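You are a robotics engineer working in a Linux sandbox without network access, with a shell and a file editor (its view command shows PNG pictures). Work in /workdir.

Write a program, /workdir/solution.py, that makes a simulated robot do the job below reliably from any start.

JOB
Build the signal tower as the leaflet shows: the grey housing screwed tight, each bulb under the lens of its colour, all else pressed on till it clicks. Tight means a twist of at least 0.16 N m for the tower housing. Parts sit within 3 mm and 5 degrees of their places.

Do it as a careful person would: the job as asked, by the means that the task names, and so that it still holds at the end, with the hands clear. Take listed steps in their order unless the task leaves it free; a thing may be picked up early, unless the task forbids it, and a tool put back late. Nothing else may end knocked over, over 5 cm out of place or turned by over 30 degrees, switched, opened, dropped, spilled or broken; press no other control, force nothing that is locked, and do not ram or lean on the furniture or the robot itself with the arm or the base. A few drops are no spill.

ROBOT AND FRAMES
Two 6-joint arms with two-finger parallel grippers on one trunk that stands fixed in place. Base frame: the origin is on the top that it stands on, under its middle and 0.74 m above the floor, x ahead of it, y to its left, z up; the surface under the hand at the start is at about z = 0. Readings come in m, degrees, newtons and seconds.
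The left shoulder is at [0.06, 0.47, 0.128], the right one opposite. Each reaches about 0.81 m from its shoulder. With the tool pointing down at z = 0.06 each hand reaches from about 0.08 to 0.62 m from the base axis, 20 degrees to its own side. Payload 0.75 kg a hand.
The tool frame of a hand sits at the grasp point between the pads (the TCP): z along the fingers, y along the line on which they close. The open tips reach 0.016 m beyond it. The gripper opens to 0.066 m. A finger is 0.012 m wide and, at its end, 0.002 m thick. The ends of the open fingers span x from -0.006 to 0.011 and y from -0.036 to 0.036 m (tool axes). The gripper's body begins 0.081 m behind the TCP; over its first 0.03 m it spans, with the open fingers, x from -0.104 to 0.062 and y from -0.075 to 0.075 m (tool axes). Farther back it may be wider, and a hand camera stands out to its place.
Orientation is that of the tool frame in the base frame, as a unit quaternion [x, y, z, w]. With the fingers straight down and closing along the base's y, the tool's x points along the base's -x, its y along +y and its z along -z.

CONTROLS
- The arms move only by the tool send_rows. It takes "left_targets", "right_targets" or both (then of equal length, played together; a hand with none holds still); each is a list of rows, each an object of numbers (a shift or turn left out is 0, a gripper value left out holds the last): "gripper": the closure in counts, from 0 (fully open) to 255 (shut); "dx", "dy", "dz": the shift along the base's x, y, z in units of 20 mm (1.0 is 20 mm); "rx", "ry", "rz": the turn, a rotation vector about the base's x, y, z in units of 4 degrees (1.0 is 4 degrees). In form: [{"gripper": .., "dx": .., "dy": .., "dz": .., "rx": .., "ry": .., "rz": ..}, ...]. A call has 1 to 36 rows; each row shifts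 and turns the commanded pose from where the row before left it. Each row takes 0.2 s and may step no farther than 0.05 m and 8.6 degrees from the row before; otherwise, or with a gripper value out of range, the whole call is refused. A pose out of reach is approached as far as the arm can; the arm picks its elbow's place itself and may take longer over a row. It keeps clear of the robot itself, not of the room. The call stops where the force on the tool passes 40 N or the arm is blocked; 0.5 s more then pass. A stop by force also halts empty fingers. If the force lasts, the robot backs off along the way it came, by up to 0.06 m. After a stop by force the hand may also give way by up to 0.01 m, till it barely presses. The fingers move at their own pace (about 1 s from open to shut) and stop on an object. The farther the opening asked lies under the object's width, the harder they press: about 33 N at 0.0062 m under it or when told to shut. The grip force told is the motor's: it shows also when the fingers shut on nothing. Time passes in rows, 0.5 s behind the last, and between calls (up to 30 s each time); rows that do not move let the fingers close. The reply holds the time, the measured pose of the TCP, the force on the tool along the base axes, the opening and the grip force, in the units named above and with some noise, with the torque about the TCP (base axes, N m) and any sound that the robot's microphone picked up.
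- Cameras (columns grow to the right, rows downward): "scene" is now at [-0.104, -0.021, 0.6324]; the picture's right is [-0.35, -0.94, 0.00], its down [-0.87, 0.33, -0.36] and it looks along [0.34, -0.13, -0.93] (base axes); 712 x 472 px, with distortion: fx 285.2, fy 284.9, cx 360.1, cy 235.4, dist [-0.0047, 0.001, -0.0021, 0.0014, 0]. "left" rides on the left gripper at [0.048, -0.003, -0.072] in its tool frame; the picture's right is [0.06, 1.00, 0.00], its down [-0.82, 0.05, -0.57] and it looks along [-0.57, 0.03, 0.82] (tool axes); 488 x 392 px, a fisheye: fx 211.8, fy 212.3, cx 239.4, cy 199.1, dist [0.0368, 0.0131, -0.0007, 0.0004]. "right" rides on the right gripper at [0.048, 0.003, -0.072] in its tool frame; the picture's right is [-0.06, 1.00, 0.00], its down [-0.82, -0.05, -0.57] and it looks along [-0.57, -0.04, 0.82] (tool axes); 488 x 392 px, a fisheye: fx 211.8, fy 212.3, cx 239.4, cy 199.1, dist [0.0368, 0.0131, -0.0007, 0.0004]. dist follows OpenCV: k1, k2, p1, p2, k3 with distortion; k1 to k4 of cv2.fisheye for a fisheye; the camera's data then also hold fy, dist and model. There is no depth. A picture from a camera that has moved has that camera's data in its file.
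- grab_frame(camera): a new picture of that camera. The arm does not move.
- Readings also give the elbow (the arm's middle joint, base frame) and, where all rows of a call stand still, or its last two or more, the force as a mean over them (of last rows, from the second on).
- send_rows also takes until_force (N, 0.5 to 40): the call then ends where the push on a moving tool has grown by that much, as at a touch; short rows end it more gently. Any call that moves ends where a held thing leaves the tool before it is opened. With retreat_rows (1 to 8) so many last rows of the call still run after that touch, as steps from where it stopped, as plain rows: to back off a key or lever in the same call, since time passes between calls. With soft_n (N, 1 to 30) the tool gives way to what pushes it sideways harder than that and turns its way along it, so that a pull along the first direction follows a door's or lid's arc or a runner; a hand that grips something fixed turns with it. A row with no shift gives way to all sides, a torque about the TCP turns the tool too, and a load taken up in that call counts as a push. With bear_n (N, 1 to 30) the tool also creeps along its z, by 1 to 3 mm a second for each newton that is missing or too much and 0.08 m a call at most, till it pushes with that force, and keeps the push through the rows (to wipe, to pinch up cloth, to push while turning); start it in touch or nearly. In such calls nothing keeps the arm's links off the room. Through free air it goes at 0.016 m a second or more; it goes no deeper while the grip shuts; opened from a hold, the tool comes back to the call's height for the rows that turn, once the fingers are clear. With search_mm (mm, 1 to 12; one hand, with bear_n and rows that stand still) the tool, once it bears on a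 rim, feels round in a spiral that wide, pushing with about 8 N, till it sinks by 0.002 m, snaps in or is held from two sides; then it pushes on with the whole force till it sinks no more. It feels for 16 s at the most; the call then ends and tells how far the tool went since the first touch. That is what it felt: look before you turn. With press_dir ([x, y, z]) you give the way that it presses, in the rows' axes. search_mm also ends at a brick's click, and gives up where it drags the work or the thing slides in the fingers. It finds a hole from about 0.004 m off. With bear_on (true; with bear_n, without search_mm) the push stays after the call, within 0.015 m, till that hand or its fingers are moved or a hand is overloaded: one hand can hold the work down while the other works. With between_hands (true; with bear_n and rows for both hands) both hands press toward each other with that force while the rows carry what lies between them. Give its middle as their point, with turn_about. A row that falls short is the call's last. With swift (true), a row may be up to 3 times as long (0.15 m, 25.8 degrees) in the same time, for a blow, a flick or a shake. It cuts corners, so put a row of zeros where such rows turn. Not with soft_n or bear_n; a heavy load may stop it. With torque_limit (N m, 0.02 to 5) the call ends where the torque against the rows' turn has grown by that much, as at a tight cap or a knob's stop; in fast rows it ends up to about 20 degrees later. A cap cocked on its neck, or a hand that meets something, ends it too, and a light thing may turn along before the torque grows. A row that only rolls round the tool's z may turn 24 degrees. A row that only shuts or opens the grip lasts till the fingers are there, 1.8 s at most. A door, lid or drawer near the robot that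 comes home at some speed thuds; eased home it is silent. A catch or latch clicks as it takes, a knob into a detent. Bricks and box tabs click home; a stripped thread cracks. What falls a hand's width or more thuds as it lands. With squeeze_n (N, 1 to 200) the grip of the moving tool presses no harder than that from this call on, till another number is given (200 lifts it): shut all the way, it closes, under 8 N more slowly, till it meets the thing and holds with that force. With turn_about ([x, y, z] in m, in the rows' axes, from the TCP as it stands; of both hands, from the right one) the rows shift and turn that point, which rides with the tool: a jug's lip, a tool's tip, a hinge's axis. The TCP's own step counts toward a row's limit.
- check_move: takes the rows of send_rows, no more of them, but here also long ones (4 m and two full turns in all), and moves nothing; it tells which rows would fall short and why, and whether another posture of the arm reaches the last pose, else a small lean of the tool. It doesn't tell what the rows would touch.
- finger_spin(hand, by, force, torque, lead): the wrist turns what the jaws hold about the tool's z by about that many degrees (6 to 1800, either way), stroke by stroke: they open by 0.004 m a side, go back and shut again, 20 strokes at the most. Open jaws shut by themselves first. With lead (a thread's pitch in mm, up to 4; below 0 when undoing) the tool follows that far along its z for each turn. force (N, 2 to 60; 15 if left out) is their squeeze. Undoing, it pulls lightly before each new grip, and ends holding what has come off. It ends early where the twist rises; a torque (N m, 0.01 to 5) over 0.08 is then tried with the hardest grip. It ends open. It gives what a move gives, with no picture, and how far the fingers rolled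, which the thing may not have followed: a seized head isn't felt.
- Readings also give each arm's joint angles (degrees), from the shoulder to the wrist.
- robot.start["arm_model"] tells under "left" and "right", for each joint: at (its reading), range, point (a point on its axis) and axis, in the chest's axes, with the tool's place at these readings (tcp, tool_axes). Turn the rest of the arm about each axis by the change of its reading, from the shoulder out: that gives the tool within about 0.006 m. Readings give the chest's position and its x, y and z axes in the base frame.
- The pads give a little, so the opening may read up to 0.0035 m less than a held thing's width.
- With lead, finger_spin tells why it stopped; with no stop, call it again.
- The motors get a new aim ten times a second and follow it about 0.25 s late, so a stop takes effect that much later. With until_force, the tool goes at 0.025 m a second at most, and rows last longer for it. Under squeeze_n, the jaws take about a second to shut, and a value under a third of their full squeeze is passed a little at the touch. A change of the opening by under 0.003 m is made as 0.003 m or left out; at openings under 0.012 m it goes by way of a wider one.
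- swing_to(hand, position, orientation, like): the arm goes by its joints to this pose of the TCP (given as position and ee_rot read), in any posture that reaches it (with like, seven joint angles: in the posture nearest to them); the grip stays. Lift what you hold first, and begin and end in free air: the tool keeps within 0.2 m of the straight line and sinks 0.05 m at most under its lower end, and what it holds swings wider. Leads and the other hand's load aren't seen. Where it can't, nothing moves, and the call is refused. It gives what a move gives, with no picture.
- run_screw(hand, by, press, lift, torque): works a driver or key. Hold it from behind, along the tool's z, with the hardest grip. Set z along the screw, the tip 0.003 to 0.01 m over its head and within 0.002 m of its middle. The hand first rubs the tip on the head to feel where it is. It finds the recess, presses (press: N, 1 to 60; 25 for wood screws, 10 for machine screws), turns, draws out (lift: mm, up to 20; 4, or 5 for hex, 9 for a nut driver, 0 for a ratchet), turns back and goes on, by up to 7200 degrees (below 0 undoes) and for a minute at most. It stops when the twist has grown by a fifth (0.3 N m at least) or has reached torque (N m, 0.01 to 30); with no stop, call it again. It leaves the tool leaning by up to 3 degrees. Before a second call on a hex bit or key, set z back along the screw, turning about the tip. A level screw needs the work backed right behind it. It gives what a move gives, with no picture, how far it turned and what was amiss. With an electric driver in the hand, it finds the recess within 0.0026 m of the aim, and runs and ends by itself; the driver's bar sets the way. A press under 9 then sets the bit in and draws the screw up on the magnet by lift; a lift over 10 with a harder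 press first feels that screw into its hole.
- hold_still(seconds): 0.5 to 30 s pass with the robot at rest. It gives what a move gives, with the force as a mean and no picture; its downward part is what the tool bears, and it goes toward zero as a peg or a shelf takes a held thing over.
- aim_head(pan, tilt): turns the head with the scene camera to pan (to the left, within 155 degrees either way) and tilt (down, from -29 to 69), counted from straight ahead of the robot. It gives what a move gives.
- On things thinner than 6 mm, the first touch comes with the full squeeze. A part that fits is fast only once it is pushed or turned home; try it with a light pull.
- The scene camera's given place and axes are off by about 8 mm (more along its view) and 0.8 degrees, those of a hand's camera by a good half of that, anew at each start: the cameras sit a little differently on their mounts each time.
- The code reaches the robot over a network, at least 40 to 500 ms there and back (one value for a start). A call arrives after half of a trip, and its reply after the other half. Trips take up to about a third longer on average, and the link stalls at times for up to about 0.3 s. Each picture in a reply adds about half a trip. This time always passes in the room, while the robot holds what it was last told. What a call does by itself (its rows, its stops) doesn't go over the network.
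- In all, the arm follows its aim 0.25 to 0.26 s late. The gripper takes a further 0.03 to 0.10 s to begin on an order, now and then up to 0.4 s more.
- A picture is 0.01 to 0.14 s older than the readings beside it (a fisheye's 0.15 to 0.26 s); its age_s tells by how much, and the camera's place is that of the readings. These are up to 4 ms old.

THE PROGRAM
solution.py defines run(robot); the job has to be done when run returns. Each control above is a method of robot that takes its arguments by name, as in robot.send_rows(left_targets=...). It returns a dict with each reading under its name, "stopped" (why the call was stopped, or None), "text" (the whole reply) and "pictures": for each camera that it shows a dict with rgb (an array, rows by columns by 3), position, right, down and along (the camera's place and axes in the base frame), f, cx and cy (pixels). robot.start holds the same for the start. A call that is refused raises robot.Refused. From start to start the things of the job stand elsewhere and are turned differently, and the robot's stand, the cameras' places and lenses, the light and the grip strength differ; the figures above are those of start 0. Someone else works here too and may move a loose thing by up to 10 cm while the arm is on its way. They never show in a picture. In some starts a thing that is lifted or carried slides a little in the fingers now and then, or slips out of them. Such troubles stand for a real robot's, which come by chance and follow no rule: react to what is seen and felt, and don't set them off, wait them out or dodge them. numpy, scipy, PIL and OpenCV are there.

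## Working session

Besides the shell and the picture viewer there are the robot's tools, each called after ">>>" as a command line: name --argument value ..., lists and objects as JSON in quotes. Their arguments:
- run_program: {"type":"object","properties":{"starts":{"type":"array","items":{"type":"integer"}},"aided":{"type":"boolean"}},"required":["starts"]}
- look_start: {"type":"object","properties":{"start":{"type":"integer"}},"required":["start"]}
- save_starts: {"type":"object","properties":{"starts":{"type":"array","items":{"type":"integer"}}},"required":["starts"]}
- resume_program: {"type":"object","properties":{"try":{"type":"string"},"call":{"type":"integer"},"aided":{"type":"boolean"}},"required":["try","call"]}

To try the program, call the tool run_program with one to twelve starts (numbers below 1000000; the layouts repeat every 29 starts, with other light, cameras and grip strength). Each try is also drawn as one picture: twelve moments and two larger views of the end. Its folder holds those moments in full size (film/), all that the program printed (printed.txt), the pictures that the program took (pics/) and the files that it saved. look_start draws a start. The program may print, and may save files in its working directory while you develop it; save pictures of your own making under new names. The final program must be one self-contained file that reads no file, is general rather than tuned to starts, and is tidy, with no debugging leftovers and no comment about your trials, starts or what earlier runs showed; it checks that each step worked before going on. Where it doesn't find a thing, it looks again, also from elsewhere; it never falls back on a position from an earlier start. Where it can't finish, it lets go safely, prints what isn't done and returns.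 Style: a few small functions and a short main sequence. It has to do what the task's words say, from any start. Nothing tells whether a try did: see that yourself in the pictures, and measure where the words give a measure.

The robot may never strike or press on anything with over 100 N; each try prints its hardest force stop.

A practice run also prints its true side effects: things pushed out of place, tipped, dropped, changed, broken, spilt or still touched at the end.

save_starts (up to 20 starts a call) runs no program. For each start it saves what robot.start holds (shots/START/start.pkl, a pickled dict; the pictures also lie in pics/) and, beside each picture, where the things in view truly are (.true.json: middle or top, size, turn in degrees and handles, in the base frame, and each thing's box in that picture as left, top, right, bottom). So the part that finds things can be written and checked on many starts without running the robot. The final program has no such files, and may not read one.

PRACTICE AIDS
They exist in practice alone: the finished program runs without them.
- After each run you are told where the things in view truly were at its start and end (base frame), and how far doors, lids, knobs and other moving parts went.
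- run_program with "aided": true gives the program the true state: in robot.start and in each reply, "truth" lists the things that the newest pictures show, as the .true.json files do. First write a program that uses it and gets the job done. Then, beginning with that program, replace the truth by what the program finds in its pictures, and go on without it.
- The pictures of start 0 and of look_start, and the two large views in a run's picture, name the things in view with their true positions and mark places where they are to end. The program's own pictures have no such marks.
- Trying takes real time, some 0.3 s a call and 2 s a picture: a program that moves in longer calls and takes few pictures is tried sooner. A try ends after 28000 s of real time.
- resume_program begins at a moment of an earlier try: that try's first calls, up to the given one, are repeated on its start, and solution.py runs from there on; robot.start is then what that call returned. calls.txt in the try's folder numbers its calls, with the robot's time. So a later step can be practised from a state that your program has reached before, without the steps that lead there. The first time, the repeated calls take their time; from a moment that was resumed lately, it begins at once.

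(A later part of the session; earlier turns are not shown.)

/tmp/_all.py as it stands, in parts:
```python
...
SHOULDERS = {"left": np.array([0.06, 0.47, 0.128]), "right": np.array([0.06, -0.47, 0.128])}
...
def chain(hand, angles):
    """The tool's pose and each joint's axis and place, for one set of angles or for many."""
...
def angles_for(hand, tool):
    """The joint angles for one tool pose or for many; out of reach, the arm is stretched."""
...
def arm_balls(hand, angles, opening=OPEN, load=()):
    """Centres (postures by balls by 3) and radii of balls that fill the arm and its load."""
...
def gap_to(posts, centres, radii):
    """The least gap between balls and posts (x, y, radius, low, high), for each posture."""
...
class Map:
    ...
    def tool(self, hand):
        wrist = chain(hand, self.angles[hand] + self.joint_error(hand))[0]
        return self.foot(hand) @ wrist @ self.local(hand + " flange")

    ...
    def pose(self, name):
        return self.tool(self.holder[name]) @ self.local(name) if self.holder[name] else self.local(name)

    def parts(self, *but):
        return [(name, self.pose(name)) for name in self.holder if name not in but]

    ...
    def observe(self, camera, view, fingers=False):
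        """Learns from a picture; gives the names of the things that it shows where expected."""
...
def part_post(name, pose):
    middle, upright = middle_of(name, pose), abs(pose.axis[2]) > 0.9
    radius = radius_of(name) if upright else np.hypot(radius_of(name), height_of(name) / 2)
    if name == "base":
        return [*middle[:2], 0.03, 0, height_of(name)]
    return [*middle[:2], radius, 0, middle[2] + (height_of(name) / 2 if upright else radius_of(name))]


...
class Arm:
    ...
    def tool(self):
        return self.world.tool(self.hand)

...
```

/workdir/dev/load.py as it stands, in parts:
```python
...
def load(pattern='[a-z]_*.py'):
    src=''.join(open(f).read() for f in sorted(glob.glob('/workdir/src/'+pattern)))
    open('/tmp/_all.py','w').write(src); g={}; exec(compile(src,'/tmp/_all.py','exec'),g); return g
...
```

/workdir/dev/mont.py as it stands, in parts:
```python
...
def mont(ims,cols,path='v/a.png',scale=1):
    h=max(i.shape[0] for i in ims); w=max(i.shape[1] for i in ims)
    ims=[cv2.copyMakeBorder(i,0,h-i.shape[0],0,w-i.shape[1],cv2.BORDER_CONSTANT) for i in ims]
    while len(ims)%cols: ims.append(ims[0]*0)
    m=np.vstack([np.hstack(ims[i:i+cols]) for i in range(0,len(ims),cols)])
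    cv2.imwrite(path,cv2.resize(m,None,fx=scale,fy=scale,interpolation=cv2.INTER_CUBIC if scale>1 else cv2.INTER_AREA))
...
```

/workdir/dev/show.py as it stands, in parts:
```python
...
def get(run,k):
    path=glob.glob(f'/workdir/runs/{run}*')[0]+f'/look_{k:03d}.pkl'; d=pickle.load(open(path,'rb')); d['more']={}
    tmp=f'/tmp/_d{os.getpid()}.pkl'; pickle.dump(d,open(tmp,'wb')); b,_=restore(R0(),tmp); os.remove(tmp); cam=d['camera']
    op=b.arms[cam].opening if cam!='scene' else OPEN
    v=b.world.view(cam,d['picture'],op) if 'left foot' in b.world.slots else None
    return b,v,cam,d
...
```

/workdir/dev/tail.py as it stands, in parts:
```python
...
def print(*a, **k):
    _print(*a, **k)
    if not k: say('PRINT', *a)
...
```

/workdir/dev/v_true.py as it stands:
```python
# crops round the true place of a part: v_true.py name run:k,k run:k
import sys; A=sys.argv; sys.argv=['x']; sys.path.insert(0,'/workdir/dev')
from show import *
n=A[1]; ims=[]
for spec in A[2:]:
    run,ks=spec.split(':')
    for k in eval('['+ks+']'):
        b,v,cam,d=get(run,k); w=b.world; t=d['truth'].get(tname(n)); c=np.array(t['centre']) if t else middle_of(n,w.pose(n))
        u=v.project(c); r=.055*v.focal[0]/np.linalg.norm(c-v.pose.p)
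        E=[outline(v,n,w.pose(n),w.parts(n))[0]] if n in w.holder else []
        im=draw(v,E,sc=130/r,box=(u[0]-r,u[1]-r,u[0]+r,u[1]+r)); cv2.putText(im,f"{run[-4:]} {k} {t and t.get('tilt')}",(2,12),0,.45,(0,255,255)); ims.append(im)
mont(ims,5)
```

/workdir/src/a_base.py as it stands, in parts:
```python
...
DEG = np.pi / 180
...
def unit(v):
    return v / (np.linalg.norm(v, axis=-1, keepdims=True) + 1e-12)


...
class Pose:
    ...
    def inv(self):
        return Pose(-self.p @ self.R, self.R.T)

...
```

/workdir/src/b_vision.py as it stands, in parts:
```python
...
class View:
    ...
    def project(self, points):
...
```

>>> run_program --starts '[2176,2177,2179,2182,2183,2184,2185,2186]' --aided true

```text
start 2176: the program ran to its end; ended at 869 s after 531 calls; force stops 0; side effects: none; picture: runs/066_start2176/film.png
truly, at the start (base frame, m): tower housing middle [0.307, -0.358, 0.023], turned 57.0 degrees; green bulb middle [0.379, 0.028, 0.008], turned -168.0 degrees; green lens middle [0.347, -0.272, 0.023], turned -76.0 degrees; yellow bulb middle [0.403, 0.08, 0.008], turned 3.0 degrees; yellow lens middle [0.156, 0.113, 0.023], turned 47.0 degrees; red bulb middle [0.367, -0.038, 0.008], turned -122.0 degrees; red lens middle [0.402, -0.134, 0.023], turned 13.0 degrees; tower buzzer middle [0.189, 0.35, 0.016], turned 162.0 degrees; tower cover middle [0.295, -0.125, 0.009], turned -71.0 degrees; bulb block middle [0.29, 0.215, 0.008], turned -90.0 degrees
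truly, at the end (base frame, m): tower housing middle [0.27, 0.0, 0.045], turned -152.0 degrees; green lens middle [0.27, 0.0, 0.085], turned -46.0 degrees; yellow lens middle [0.27, 0.0, 0.125], turned 62.0 degrees; red lens middle [0.27, 0.0, 0.165], turned 91.0 degrees; tower buzzer middle [0.27, 0.0, 0.198], turned 107.0 degrees; tower cover middle [0.27, 0.0, 0.217], turned -55.0 degrees; bulb block middle [0.29, 0.215, 0.008], turned -90.0 degrees
SPILL housing True 41
SPILL red lens True 291
SPILL buzzer True 359
SPILL cover True 448
Mishap: the cover lies another way round.
The signal tower is built.

start 2177: the program ran to its end; ended at 1153 s after 645 calls; force stops 0; side effects: none; picture: runs/066_start2177/film.png
truly, at the start (base frame, m): tower housing middle [0.2, 0.197, 0.023], turned -178.0 degrees; green bulb middle [0.269, 0.294, 0.008], turned -45.0 degrees; green lens middle [0.221, -0.01, 0.023], turned 41.0 degrees; yellow bulb middle [0.26, 0.141, 0.008], turned 92.0 degrees; yellow lens middle [0.129, 0.185, 0.023], turned -169.0 degrees; red bulb middle [0.254, 0.404, 0.008], turned 30.0 degrees; red lens middle [0.15, -0.132, 0.023], turned -150.0 degrees; tower buzzer middle [0.234, 0.506, 0.016], turned 170.0 degrees; tower cover middle [0.248, -0.191, 0.009], turned 136.0 degrees; signal tower leaflet middle [0.477, 0.22, 0.133], turned -87.0 degrees; bulb block middle [0.14, 0.315, 0.008], turned -90.0 degrees
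truly, at the end (base frame, m): tower housing middle [0.12, 0.1, 0.045], turned -139.0 degrees; green lens middle [0.12, 0.1, 0.085], turned 41.0 degrees; yellow lens middle [0.12, 0.1, 0.125], turned -109.0 degrees; red lens middle [0.12, 0.1, 0.165], turned 137.0 degrees; tower buzzer middle [0.12, 0.1, 0.198], turned -91.0 degrees; tower cover middle [0.12, 0.1, 0.217], turned 30.0 degrees; bulb block middle [0.14, 0.315, 0.008], turned -90.0 degrees; signal tower leaflet middle [0.477, 0.22, 0.133], turned -87.0 degrees
SPILL housing True 44
SPILL red lens True 346
SPILL buzzer True 443
Mishap: stopped in row 6 (right hand): the held thing left the tool; the commanded pose is now the measured one.
SPILL cover True 570
The signal tower is built.

start 2179: the program ran to its end; ended at 950 s after 488 calls; force stops 1, the hardest at 40 N; side effects: none; picture: runs/066_start2179/film.png
truly, at the start (base frame, m): tower housing middle [0.405, 0.102, 0.023], turned -154.0 degrees; green bulb middle [0.109, 0.046, 0.008], turned -139.0 degrees; green lens middle [0.368, 0.018, 0.023], turned -99.0 degrees; yellow bulb middle [0.086, 0.177, 0.008], turned -127.0 degrees; yellow lens middle [0.329, 0.247, 0.023], turned -51.0 degrees; red bulb middle [0.136, 0.027, 0.008], turned 17.0 degrees; red lens middle [0.254, 0.137, 0.023], turned 59.0 degrees; tower buzzer middle [0.146, 0.274, 0.016], turned -166.0 degrees; tower cover middle [0.202, -0.238, 0.009], turned 51.0 degrees; bulb block middle [0.24, 0.265, 0.008], turned -90.0 degrees; signal tower leaflet middle [0.592, 0.074, 0.133], turned -94.0 degrees
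truly, at the end (base frame, m): tower housing middle [0.22, 0.05, 0.045], turned 27.0 degrees; green lens middle [0.22, 0.05, 0.085], turned -117.0 degrees; yellow lens middle [0.22, 0.05, 0.125], turned -96.0 degrees; red lens middle [0.22, 0.05, 0.165], turned -166.0 degrees; tower buzzer middle [0.22, 0.05, 0.198], turned -25.0 degrees; tower cover middle [0.22, 0.05, 0.217], turned -153.0 degrees; bulb block middle [0.24, 0.265, 0.008], turned -90.0 degrees
SPILL housing True 44
SPILL green lens True 134
SPILL buzzer True 319
Mishap: the buzzer lies another way round.
SPILL cover True 412
The signal tower is built.

start 2182: the program ran to its end; ended at 1184 s after 557 calls; force stops 0; side effects: none; picture: runs/066_start2182/film.png
truly, at the start (base frame, m): tower housing middle [0.244, -0.101, 0.023], turned -44.0 degrees; green bulb middle [0.41, 0.18, 0.008], turned 126.0 degrees; green lens middle [0.258, -0.211, 0.023], turned -113.0 degrees; yellow bulb middle [0.404, 0.392, 0.008], turned 31.0 degrees; yellow lens middle [0.102, 0.29, 0.023], turned 24.0 degrees; red bulb middle [0.294, 0.077, 0.008], turned 54.0 degrees; red lens middle [0.414, -0.058, 0.023], turned 171.0 degrees; tower buzzer middle [0.431, 0.261, 0.016], turned 149.0 degrees; tower cover middle [0.402, -0.286, 0.009], turned -113.0 degrees; bulb block middle [0.29, 0.215, 0.008], turned -90.0 degrees; signal tower leaflet middle [0.637, 0.025, 0.133], turned -95.0 degrees
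truly, at the end (base frame, m): tower housing middle [0.27, 0.0, 0.045], turned -124.0 degrees; green lens middle [0.27, 0.0, 0.085], turned -114.0 degrees; yellow lens middle [0.27, 0.0, 0.125], turned 164.0 degrees; red lens middle [0.27, 0.0, 0.165], turned 170.0 degrees; tower buzzer middle [0.27, 0.0, 0.198], turned 80.0 degrees; tower cover middle [0.27, 0.0, 0.217], turned -171.0 degrees; bulb block middle [0.29, 0.215, 0.008], turned -90.0 degrees
SPILL housing True 44
SPILL yellow lens True 224
A catch is open: pressing the green lens again.
SPILL buzzer True 406
SPILL cover True 476
Mishap: the cover lies another way round.
The signal tower is built.

start 2183: the program ran to its end; ended at 976 s after 521 calls; force stops 0; side effects: none; picture: runs/066_start2183/film.png
truly, at the start (base frame, m): tower housing middle [0.145, -0.189, 0.023], turned 109.0 degrees; green bulb middle [0.089, 0.022, 0.008], turned -150.0 degrees; green lens middle [0.188, -0.108, 0.023], turned 11.0 degrees; yellow bulb middle [0.034, -0.109, 0.008], turned -146.0 degrees; yellow lens middle [0.047, 0.331, 0.023], turned 167.0 degrees; red bulb middle [0.156, -0.035, 0.008], turned -138.0 degrees; red lens middle [0.267, -0.175, 0.023], turned 173.0 degrees; tower buzzer middle [0.332, 0.23, 0.016], turned -92.0 degrees; tower cover middle [0.158, 0.033, 0.009], turned -35.0 degrees; signal tower leaflet middle [0.431, -0.061, 0.133], turned -91.0 degrees; bulb block middle [0.09, 0.165, 0.008], turned -90.0 degrees
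truly, at the end (base frame, m): tower housing middle [0.07, -0.05, 0.045], turned -82.0 degrees; green lens middle [0.07, -0.05, 0.085], turned -63.0 degrees; yellow lens middle [0.07, -0.05, 0.125], turned -73.0 degrees; red lens middle [0.07, -0.05, 0.165], turned 0.0 degrees; tower buzzer middle [0.07, -0.05, 0.198], turned -173.0 degrees; tower cover middle [0.07, -0.05, 0.217], turned -4.0 degrees; bulb block middle [0.09, 0.165, 0.008], turned -90.0 degrees
SPILL housing True 41
SPILL red lens True 296
SPILL buzzer True 361
Mishap: the buzzer lies another way round.
SPILL cover True 448
Mishap: the cover lies another way round.
The signal tower is built.

start 2184: the program ran to its end; ended at 976 s after 556 calls; force stops 0; side effects: none; picture: runs/066_start2184/film.png
truly, at the start (base frame, m): tower housing middle [0.322, -0.135, 0.023], turned 154.0 degrees; green bulb middle [0.251, 0.055, 0.008], turned -19.0 degrees; green lens middle [0.122, -0.094, 0.023], turned 90.0 degrees; yellow bulb middle [0.106, 0.152, 0.008], turned 115.0 degrees; yellow lens middle [0.345, 0.213, 0.023], turned 85.0 degrees; red bulb middle [0.146, -0.022, 0.008], turned -132.0 degrees; red lens middle [0.212, -0.147, 0.023], turned -109.0 degrees; tower buzzer middle [0.326, 0.006, 0.016], turned 99.0 degrees; tower cover middle [0.361, -0.253, 0.009], turned -19.0 degrees; signal tower leaflet middle [0.548, -0.001, 0.133], turned -95.0 degrees; bulb block middle [0.24, 0.165, 0.008], turned -90.0 degrees
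truly, at the end (base frame, m): tower housing middle [0.22, -0.05, 0.045], turned 178.0 degrees; green lens middle [0.22, -0.05, 0.085], turned 90.0 degrees; yellow lens middle [0.22, -0.05, 0.125], turned 123.0 degrees; red lens middle [0.22, -0.05, 0.165], turned -169.0 degrees; tower buzzer middle [0.22, -0.05, 0.198], turned 85.0 degrees; tower cover middle [0.22, -0.05, 0.217], turned 122.0 degrees; bulb block middle [0.24, 0.165, 0.008], turned -90.0 degrees
SPILL housing True 44
SPILL yellow lens True 220
SPILL buzzer True 374
SPILL cover True 449
Mishap: the cover is not where it was.
The signal tower is built.

start 2185: the program ran to its end; ended at 1154 s after 561 calls; force stops 1, the hardest at 42 N; side effects: none; picture: runs/066_start2185/film.png
truly, at the start (base frame, m): tower housing middle [0.403, 0.008, 0.023], turned 68.0 degrees; green bulb middle [0.349, -0.137, 0.008], turned 74.0 degrees; green lens middle [0.462, -0.126, 0.023], turned 163.0 degrees; yellow bulb middle [0.28, 0.144, 0.008], turned -18.0 degrees; yellow lens middle [0.391, 0.313, 0.023], turned -44.0 degrees; red bulb middle [0.376, -0.053, 0.008], turned -151.0 degrees; red lens middle [0.36, 0.099, 0.023], turned 111.0 degrees; tower buzzer middle [0.208, 0.088, 0.016], turned 49.0 degrees; tower cover middle [0.116, -0.292, 0.009], turned -149.0 degrees; bulb block middle [0.303, 0.235, 0.008], turned -97.0 degrees; signal tower leaflet middle [0.632, 0.011, 0.133], turned -89.0 degrees
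truly, at the end (base frame, m): tower housing middle [0.27, 0.0, 0.045], turned -176.0 degrees; green lens middle [0.27, 0.0, 0.085], turned -163.0 degrees; yellow lens middle [0.27, 0.0, 0.125], turned -70.0 degrees; red lens middle [0.27, 0.001, 0.165], turned -50.0 degrees; tower buzzer middle [0.27, 0.001, 0.198], turned -155.0 degrees; tower cover middle [0.27, 0.001, 0.217], turned 128.0 degrees; bulb block middle [0.303, 0.235, 0.008], turned -97.0 degrees
SPILL housing True 40
SPILL yellow lens True 220
SPILL buzzer True 374
Mishap: stopped in row 4 (left hand): the force on the tool passed its limit at 42 N (the readings are from after the stop); the commanded pose is now the measured one.
A catch is open: pressing the green lens again.
SPILL cover True 463
Mishap: the cover lies another way round.
A catch is open: pressing the green lens again.
The signal tower is built.

start 2186: the program ran to its end; ended at 949 s after 552 calls; force stops 0; side effects: none; picture: runs/066_start2186/film.png
truly, at the start (base frame, m): tower housing middle [0.347, 0.138, 0.023], turned 75.0 degrees; green bulb middle [0.151, 0.299, 0.008], turned 70.0 degrees; green lens middle [0.348, -0.065, 0.023], turned 95.0 degrees; yellow bulb middle [0.429, 0.338, 0.008], turned -172.0 degrees; yellow lens middle [0.141, 0.176, 0.023], turned -165.0 degrees; red bulb middle [0.36, 0.455, 0.008], turned -1.0 degrees; red lens middle [0.141, -0.002, 0.023], turned -143.0 degrees; tower buzzer middle [0.344, 0.244, 0.016], turned 86.0 degrees; tower cover middle [0.345, -0.141, 0.009], turned -82.0 degrees; bulb block middle [0.24, 0.265, 0.008], turned -90.0 degrees; signal tower leaflet middle [0.578, 0.118, 0.133], turned -90.0 degrees
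truly, at the end (base frame, m): tower housing middle [0.22, 0.05, 0.045], turned 77.0 degrees; green lens middle [0.22, 0.05, 0.085], turned 110.0 degrees; yellow lens middle [0.22, 0.05, 0.125], turned -165.0 degrees; red lens middle [0.22, 0.05, 0.165], turned -36.0 degrees; tower buzzer middle [0.22, 0.05, 0.198], turned -136.0 degrees; tower cover middle [0.22, 0.05, 0.217], turned -6.0 degrees; bulb block middle [0.24, 0.265, 0.008], turned -90.0 degrees
SPILL housing True 41
SPILL red lens True 299
SPILL buzzer True 386
SPILL cover True 453
Mishap: the cover lies another way round.
Mishap: the cover is not where it was.
The signal tower is built.
```

```bash
cd /workdir; F='s/ (gl|yl|rl|bas|hou|fin|gb|yb):[0-9.]+(\[[^]]*\]tilt [0-9./-]+)?//g'; grep -n -B26 -A8 "PRINT Mishap: stopped" runs/066_start2185/out.txt | grep -v "miss \[" | sed -E "$F" | cut -c1-200; for s in 2184 2186; do echo; grep -B7 -A5 "not where it was" runs/066_start$s/out.txt | grep "PLAN\|LOOK\|PRINT" | sed -E "$F" | cut -c1-200; done
```

```text
602-  #366 t729 r 3r follow<move  F [ 1.1  3.3 -0.3] Tz 0.06 w 65.6 
604-  #367 LOOK right 0.1s buz:0.88
605-  #368 t732 r 1r grip<spill  F [-0.1 -0.3  0.5] Tz -0.06 w 48.3 
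606-  #369 t734 r 8r follow<move  F [ 0.3 -2.3 -1.4] Tz 0.06 w 48.3 
608-  #370 LOOK right 0.5s buz:0.95[ 0.1 -0.2 -0.1]tilt 0.3/0.0 | held buz [4.4 0.  9.9] sl -57.6 y 0.1 slip 0.3
609-  #371 t742 r 28r follow<go  F [ 4.3 17.   3.6] Tz 0.05 w 48.3 
611-  #372 t744 r 8r follow<move  F [ -4.4 -12.9  -1.1] Tz -0.13 w 48.3 
613-  #373 t746 r 1r grip<_run  F [0.2 3.2 0.9] Tz 0.05 w 65.9 
614-  #374 t748 r 8r follow<move  F [2.9 7.7 2. ] Tz 0.12 w 65.9 
616-PRINT SPILL buzzer True 374
617-== checkpoint buzzer call 374 t 748 real 1612
618-  #375 t755 r 32r follow<go  F [ 2.3 -1.5  0.2] Tz 0.05 w 65.9 
620-  #376 LOOK scene 0.2s cov:0.94
621-  #377 LOOK scene 0.2s buz:0.93 cov:0.93
622-PLAN buzzer at [126.8 150.2  24.9] axis [ 0.7 -0.7  0. ] left -58 cost 4.5 (array([160., 140.,   0.]), array([0., 0., 1.])) 0.8s
623-  #378 t771 l 17r follow<go  F [ 1.2  0.9 -0.3] Tz -0.03 w 65.6  heard: pop
625-  #379 LOOK left 0.1s buz:0.90[-0.1 -0.6 -0.1]tilt 90.0/90.0
626-  #380 t774 l 7r follow<move  F [-0.9 -0.3 -4.5] Tz 0.02 w 65.6 stopped in row 4 (left hand): the force on the tool passed its limit at 42 N (the readings are from after the  heard: snap
628:PRINT Mishap: stopped in row 4 (left hand): the force on the tool passed its limit at 42 N (the readings are from after the stop); the commanded pose is now the measured one.
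629-  #381 t776 l 7r follow<move  F [ 0.2 -2.  -1.9] Tz -0.04 w 65.6  heard: pop
631-  #382 LOOK scene 0.2s buz:0.83[-0.  -0.6 -0.1]tilt 90.0/90.0 cov:0.91
632-PLAN buzzer at [126.6 150.4  24.9] axis [ 0.7 -0.7  0. ] right -58 cost 5.3 (array([ 200., -180.,    0.]), array([0., 0., 1.])) 1.0s
633-  #383 t782 l 17r follow<go  F [ 7.1 -0.2  3.6] Tz 0.01 w 65.6 
635-  #384 t790 r 36r follow<go  F [-1.2 -4.9 -0.6] Tz 0.13 w 65.9 

  #477 LOOK left 0.1s
PRINT Mishap: the cover is not where it was.
  #480 LOOK scene 0.2s buz:0.99[ 0.3 -2.4 -0.8]tilt 0.4/0.0

  #474 LOOK left 0.6s cov:0.88[ 2.1 -4.3 -0. ]tilt 89.9/92.0 | held cov [5.7 0.  9.1] sl 128.0 y -0.1 slip 0.1
  #478 LOOK left 0.1s
PRINT Mishap: the cover is not where it was.
  #481 LOOK scene 0.2s buz:1.00[ 1.5 -3.5 -0.3]tilt 0.1/0.0
```

```bash
cd /workdir && cat > dev/q.py <<'E'
import sys; A=sys.argv; sys.argv=['x']; sys.path.insert(0,'/workdir/dev')
from show import *
b,v,cam,d=get('066_start2185',379); w=b.world; arm=b.arms['left']
M=pickle.load(open('runs/066_start2185/moves.pkl','rb'))
print(b.tower,[(n,p.p) for n,p in w.parts() if n in b.tower][-2:])
for m in M:
    if m['n'] in (378,380,381):
        q=m['q']+m['err']; C,R=arm_balls('left',q); P=np.array([part_post(n,w.pose(n)) for n in b.tower])
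        g=np.array([gap_to(P,C[:,[k]],R[[k]])[0] for k in range(len(R))]); T=chain('left',q)[0]
        print(m['n'],q/DEG,T.p,'z',T.axis,'x',T.R[:,0],'gap',g.min(),g.argmin(),len(R),'tower top in tool',T.inv@np.array([.27,0,.187])*1e3)
E
python3 dev/q.py; grep "buzzer\|#37[89]\|#38[01]" runs/066_start2185/calls.txt | head -3; ls runs/066_start2185 | head -20; python3 dev/v_true.py cover 066_start2184:477,480 066_start2186:474,478,481
```

```text
['base', 'housing', 'green bulb', 'green lens', 'yellow bulb', 'yellow lens', 'red bulb', 'red lens'] [('housing', array([ 0.27, -0.  ,  0.02])), ('yellow lens', array([ 0.27, -0.  ,  0.1 ]))]
378 [-69.19  20.78  90.12 -12.32  98.47 -21.76] [0.14 0.13 0.11] z [-0.37  0.38 -0.85] x [-0.59  0.61  0.53] gap 0.011149376511573793 25 32 tower top in tool [-114.47   -0.65 -161.29]
380 [-69.56  22.15  92.42 -12.2   94.06 -21.49] [0.14 0.13 0.09] z [-0.36  0.37 -0.86] x [-0.6   0.62  0.51] gap 0.01162017869949341 12 32 tower top in tool [-104.75    0.99 -179.51]
381 [-69.34  17.91  85.19 -12.26 104.18 -23.4 ] [0.15 0.13 0.15] z [-0.35  0.35 -0.87] x [-0.6   0.63  0.5 ] gap 0.011420536667108537 12 32 tower top in tool [-137.84    0.74 -117.67]
calls.txt
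ck_buzzer.pkl
ck_buzzer_over.pkl
ck_cover.pkl
ck_cover_over.pkl
ck_green_bulb.pkl
ck_green_bulb_over.pkl
ck_green_lens.pkl
ck_green_lens_over.pkl
ck_housing.pkl
ck_housing_over.pkl
ck_red_bulb.pkl
ck_red_bulb_over.pkl
ck_red_lens.pkl
ck_red_lens_over.pkl
ck_yellow_bulb.pkl
ck_yellow_bulb_over.pkl
ck_yellow_lens.pkl
ck_yellow_lens_over.pkl
film
```

View /workdir/v/a.png

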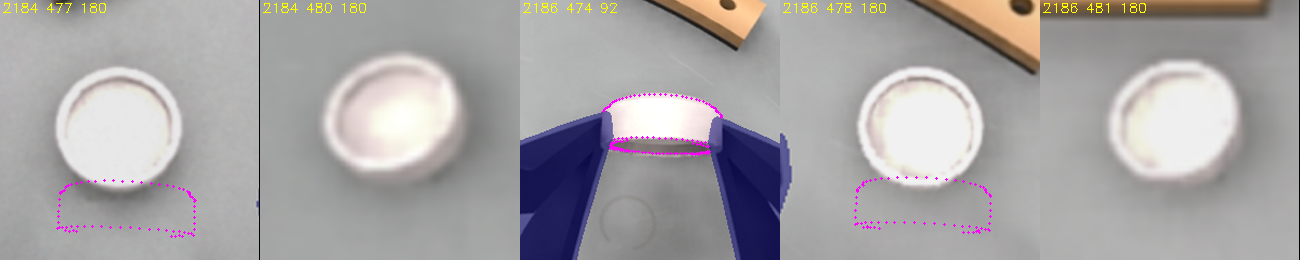

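```bash
cd /workdir && cat > dev/v_balls.py <<'E'
import sys; A=sys.argv; sys.argv=['x']; sys.path.insert(0,'/workdir/dev')
from show import *
ims=[]
for spec in A[1:]:
    run,k,hand=spec.split(':'); b,v,cam,d=get(run,int(k)); w=b.world; w.observe(cam,v)
    C,R=arm_balls(hand,angles_for(hand,w.tool(hand)),b.arms[hand].opening); C=C[0]; T=w.tool(hand)
    c=v.project(T@[-.03,0,-.11]); r=.15*v.focal[0]/np.linalg.norm(T@[-.03,0,-.11]-v.pose.p); sc=230/r
    M=np.array([[sc,0,230-c[0]*sc],[0,sc,230-c[1]*sc]]); im=cv2.warpAffine((255*(d['picture']['rgb'][:,:,::-1]/255)**.55).astype('uint8'),M,(460,460),flags=cv2.INTER_CUBIC)
    for p,rr in zip(C,R):
        s=unit(p-v.pose.p); a=unit(np.cross(s,[.3,.5,.1])); bb=np.cross(s,a); t=np.linspace(0,6.3,30)[:,None]
        cv2.polylines(im,[np.int32(v.project(p+rr*(a*np.cos(t)+bb*np.sin(t)))@M[:,:2].T+M[:,2])],True,(255,0,255),1)
    cv2.putText(im,f"{k} eye in tool {np.round(T.inv@v.pose.p*100)}",(2,12),0,.45,(0,255,255)); ims.append(im)
mont(ims,3)
E
cat > dev/q.py <<'E'
import sys; A=sys.argv; sys.argv=['x']; sys.path.insert(0,'/workdir/dev')
from show import *
import re
out=[]
for f in sorted(glob.glob('runs/06[56]*/out.txt')):
    run=f.split('/')[1]
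    for k in re.findall(r'#(\d+) LOOK scene',open(f).read()):
        d=pickle.load(open(f'runs/{run}/look_{int(k):03d}.pkl','rb'))
        for h in SHOULDERS:
            T=chain(h,d['world']['angles'][h])[0]; e=T.inv@np.array(d['picture']['position'])-[-.06,0,-.12]
            if abs(T.p[1])<.25: out.append((abs(unit(e)[1]),np.linalg.norm(e),f'{run}:{k}:{h}'))
print(*[o[2] for o in sorted(out,key=lambda o:-o[0]+.5*o[1])[:5]])
E
python3 dev/v_balls.py 066_start2185:382:left $(python3 dev/q.py)
```

```text
(no output)
```

View /workdir/v/a.png

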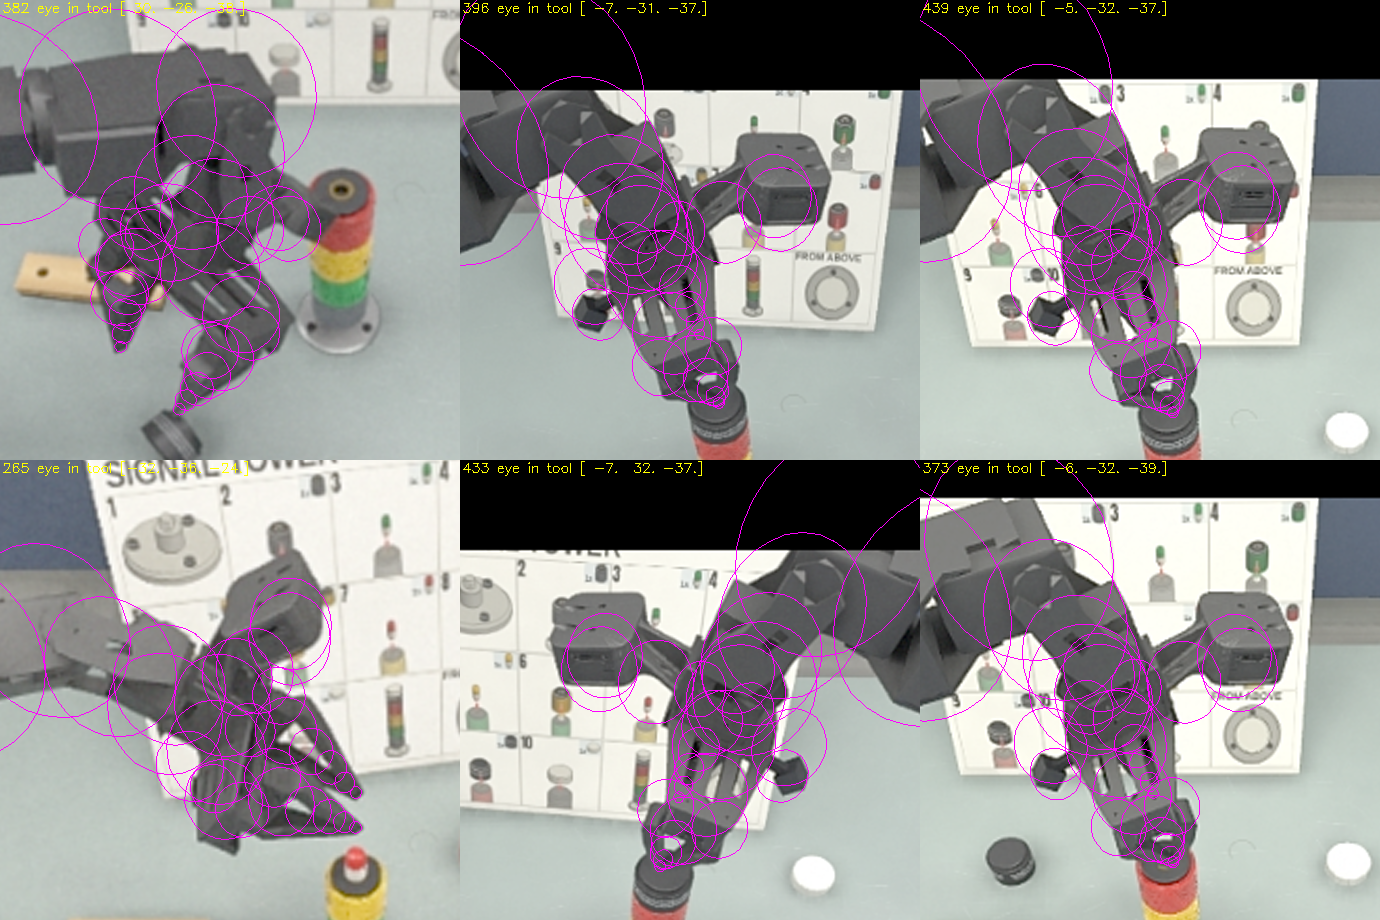

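```bash
cd /workdir; ls; ls dev | head -100; cat mk.sh; wc -l src/*.py; cat src/c_kinematics.py
```

```text
__pycache__
dev
mk.sh
out.txt
pics
runs
shots
solution.py
src
start0
v
an1.py
an2.py
blk.py
cov.py
cov2.py
cov3.py
e1.py
e2.py
e3.py
e4.py
e5.py
e6.py
e7.py
e8.py
e9.py
ev.py
fallen.pkl
fallen.py
fin.py
final_059.py
final_061.py
final_063.py
fing.py
fit0.py
fit1.py
geo.py
geo2.py
kin0.py
layouts.pkl
lib0.py
load.py
mont.py
nw.py
o.sh
plot.py
pops.py
pops2.py
q.py
replay.py
roll_1.pkl
roll_2.pkl
roll_3.pkl
roll_4.pkl
s.sh
show.py
snaps.py
src_059
src_061
src_063
src_before_tally
stuck_1.pkl
stuck_2.pkl
stuck_3.pkl
sub.py
t_cal.py
t_cover.py
t_crop.py
t_ekf.py
t_ends.py
t_exam.py
t_fallen.py
t_find.py
t_flip.py
t_gap.py
t_gap2.py
t_gap3.py
t_hover.py
t_hue.py
t_k.py
t_kin.py
t_lag.py
t_leaf.py
t_light.py
t_log.py
t_log2.py
t_log3.py
t_map.py
t_mount.py
t_moved.py
t_over.py
t_plan.py
t_rand.py
t_raw.py
t_raw2.py
t_render.py
t_resid.py
t_rest.py
t_roll.py
t_scatter.py
t_side.py
t_slip.py
t_small.py
t_spill.py
t_stiff.py
t_stuck.py
t_survey.py
t_third.py
t_tight.py
t_tight2.py
t_tight3.py
#!/bin/bash
cd /workdir; cat src/[a-z]_*.py "$@" > solution.py; python3 -m py_compile solution.py && wc -l solution.py
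  178 src/a_base.py
  350 src/b_vision.py
   91 src/c_kinematics.py
  255 src/d_map.py
  163 src/e_survey.py
  258 src/f_plan.py
  240 src/g_arm.py
  166 src/h_bench.py
  365 src/i_job.py
 2066 total


# ---------------------------------------------------------------- the arms' build

SHOULDERS = {"left": np.array([0.06, 0.47, 0.128]), "right": np.array([0.06, -0.47, 0.128])}
JOINT_AXES = np.eye(3)[[2, 1, 1, 0, 1, 0]]
LINKS = np.array([[0, 0, 0], [60, 0, 300], [200, 0, 0], [100, 0, 0], [105, 0, 0], [95, 0, 0]]) * MM
TOOL_AXES = np.array([[0, 0, 1.0], [0, 1, 0], [-1, 0, 0]])
JOINT_LIMITS = np.array([[-120, -70, 24, -135, 18, -167], [120, 66, 150, 135, 119, 167]]) * DEG
OPEN = 0.066
GRIP = np.array([3, 0, 11]) * MM

# Balls (x, y, z, radius; tool axes) that fill one finger, with y from its pad, and half the hand.
FINGER_BALLS = np.array([[3, 1, 11, 4], [2, 3, 0, 7], [0, 7, -14, 11], [0, 11, -31, 15],
                         [0, 16, -52, 21], [18, 20, -70, 17], [-18, 20, -70, 17]]) * MM
HAND_BALLS = np.array([[0, 52, -92, 23], [0, 20, -100, 30], [48, 0, -78, 16], [40, 0, -100, 22],
                       [-50, 0, -105, 22], [-83, 6, -103, 22], [0, 12, -135, 33],
                       [0, 0, -170, 36], [0, 0, -205, 42]]) * MM


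def turns(vectors):
    flat = Rotation.from_rotvec(np.reshape(vectors, (-1, 3))).as_matrix()
    return flat.reshape(np.shape(vectors) + (3,))


def chain(hand, angles):
    """The tool's pose and each joint's axis and place, for one set of angles or for many."""
    steps = turns((angles - [0, 0, np.pi / 2, 0, 0, 0])[..., None] * JOINT_AXES)
    R, p = np.eye(3), SHOULDERS[hand] + 0 * angles[..., :3]
    axes, places = [], []
    for joint in range(6):
        R = R @ steps[..., joint, :, :]
        axes.append(R @ JOINT_AXES[joint])
        places.append(p)
        p = p + R @ LINKS[joint]
    return Pose(p, R @ TOOL_AXES), np.stack(axes, -2), np.stack(places, -2)


def angles_for(hand, tool):
    """The joint angles for one tool pose or for many; out of reach, the arm is stretched."""
    x, y, z = np.moveaxis(tool.p - 0.2 * tool.R[..., 2] - SHOULDERS[hand], -1, 0)
    upper, fore, crank = np.hypot(0.06, 0.3), 0.3, np.arctan2(0.06, 0.3)
    bend = np.arccos(np.clip((x * x + y * y + z * z - upper ** 2 - fore ** 2) / (2 * upper * fore), -1, 1))
    waist = np.arctan2(y, x)
    lean = np.arctan2(np.hypot(x, y), z) - np.arctan2(fore * np.sin(bend), upper + fore * np.cos(bend))
    forearm = turns(waist[..., None] * UP) @ turns((lean + bend - np.pi / 2)[..., None] * [0, 1, 0])
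    M = np.swapaxes(forearm, -1, -2) @ tool.R @ TOOL_AXES.T
    return np.stack([waist, lean - crank, bend + crank, np.arctan2(M[..., 1, 0], -M[..., 2, 0]),
                     np.arccos(np.clip(M[..., 0, 0], -1, 1)),
                     np.arctan2(M[..., 0, 1], M[..., 0, 2])], -1)


def jacobian(hand, angles, pivot):
    """The shift of pivot and the turn that each joint makes."""
    _, axes, places = chain(hand, angles)
    return np.c_[np.cross(axes, pivot - places), axes].T


def joint_room(angles):
    return np.minimum(angles - JOINT_LIMITS[0], JOINT_LIMITS[1] - angles).min(-1)


def joint_lag(hand, angles):
    """How far each joint rests short of its aim for its weight, and by friction either way."""
    reach = apart(chain(hand, angles)[2][4], SHOULDERS[hand])
    return (np.array([0, 0.1 - 3.0 * reach, -0.35, 0, 0, 0]) * DEG,
            np.array([0.2, 0.3 + 2.05 * reach, 0.43, 0.25, 0.35, 0.3]) * DEG)


def tool_reading(reply, hand):
    return Pose(reply[hand + "_position"], Rotation.from_quat(reply[hand + "_ee_rot"]).as_matrix())


def arm_balls(hand, angles, opening=OPEN, load=()):
    """Centres (postures by balls by 3) and radii of balls that fill the arm and its load."""
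    half = np.vstack([FINGER_BALLS + [0, opening / 2, 0, 0], HAND_BALLS])
    balls = np.vstack([half, half[half[:, 1] > 0] * [1, -1, 1, 1], *load])
    tool, _, places = chain(hand, np.atleast_2d(angles))
    centres = tool.p[:, None] + balls[:, :3] @ np.swapaxes(tool.R, -1, -2)
    forearm = places[:, [2]] + np.linspace(0, 0.8, 5)[:, None] * (places[:, [4]] - places[:, [2]])
    return np.concatenate([centres, forearm], 1), np.r_[balls[:, 3], np.full(5, 0.048)]


def gap_to(posts, centres, radii):
    """The least gap between balls and posts (x, y, radius, low, high), for each posture."""
    x, y, z = np.moveaxis(centres[..., None].astype(np.float32), -2, 0)
    px, py, radius, low, high = posts.T.astype(np.float32)
    side = np.sqrt((x - px) ** 2 + (y - py) ** 2) - radius
    above = np.maximum(z - high, low - z)
    gap = np.sqrt(np.maximum(side, 0) ** 2 + np.maximum(above, 0) ** 2)
    return (gap.min(-1, initial=1) - radii).min(-1)
```

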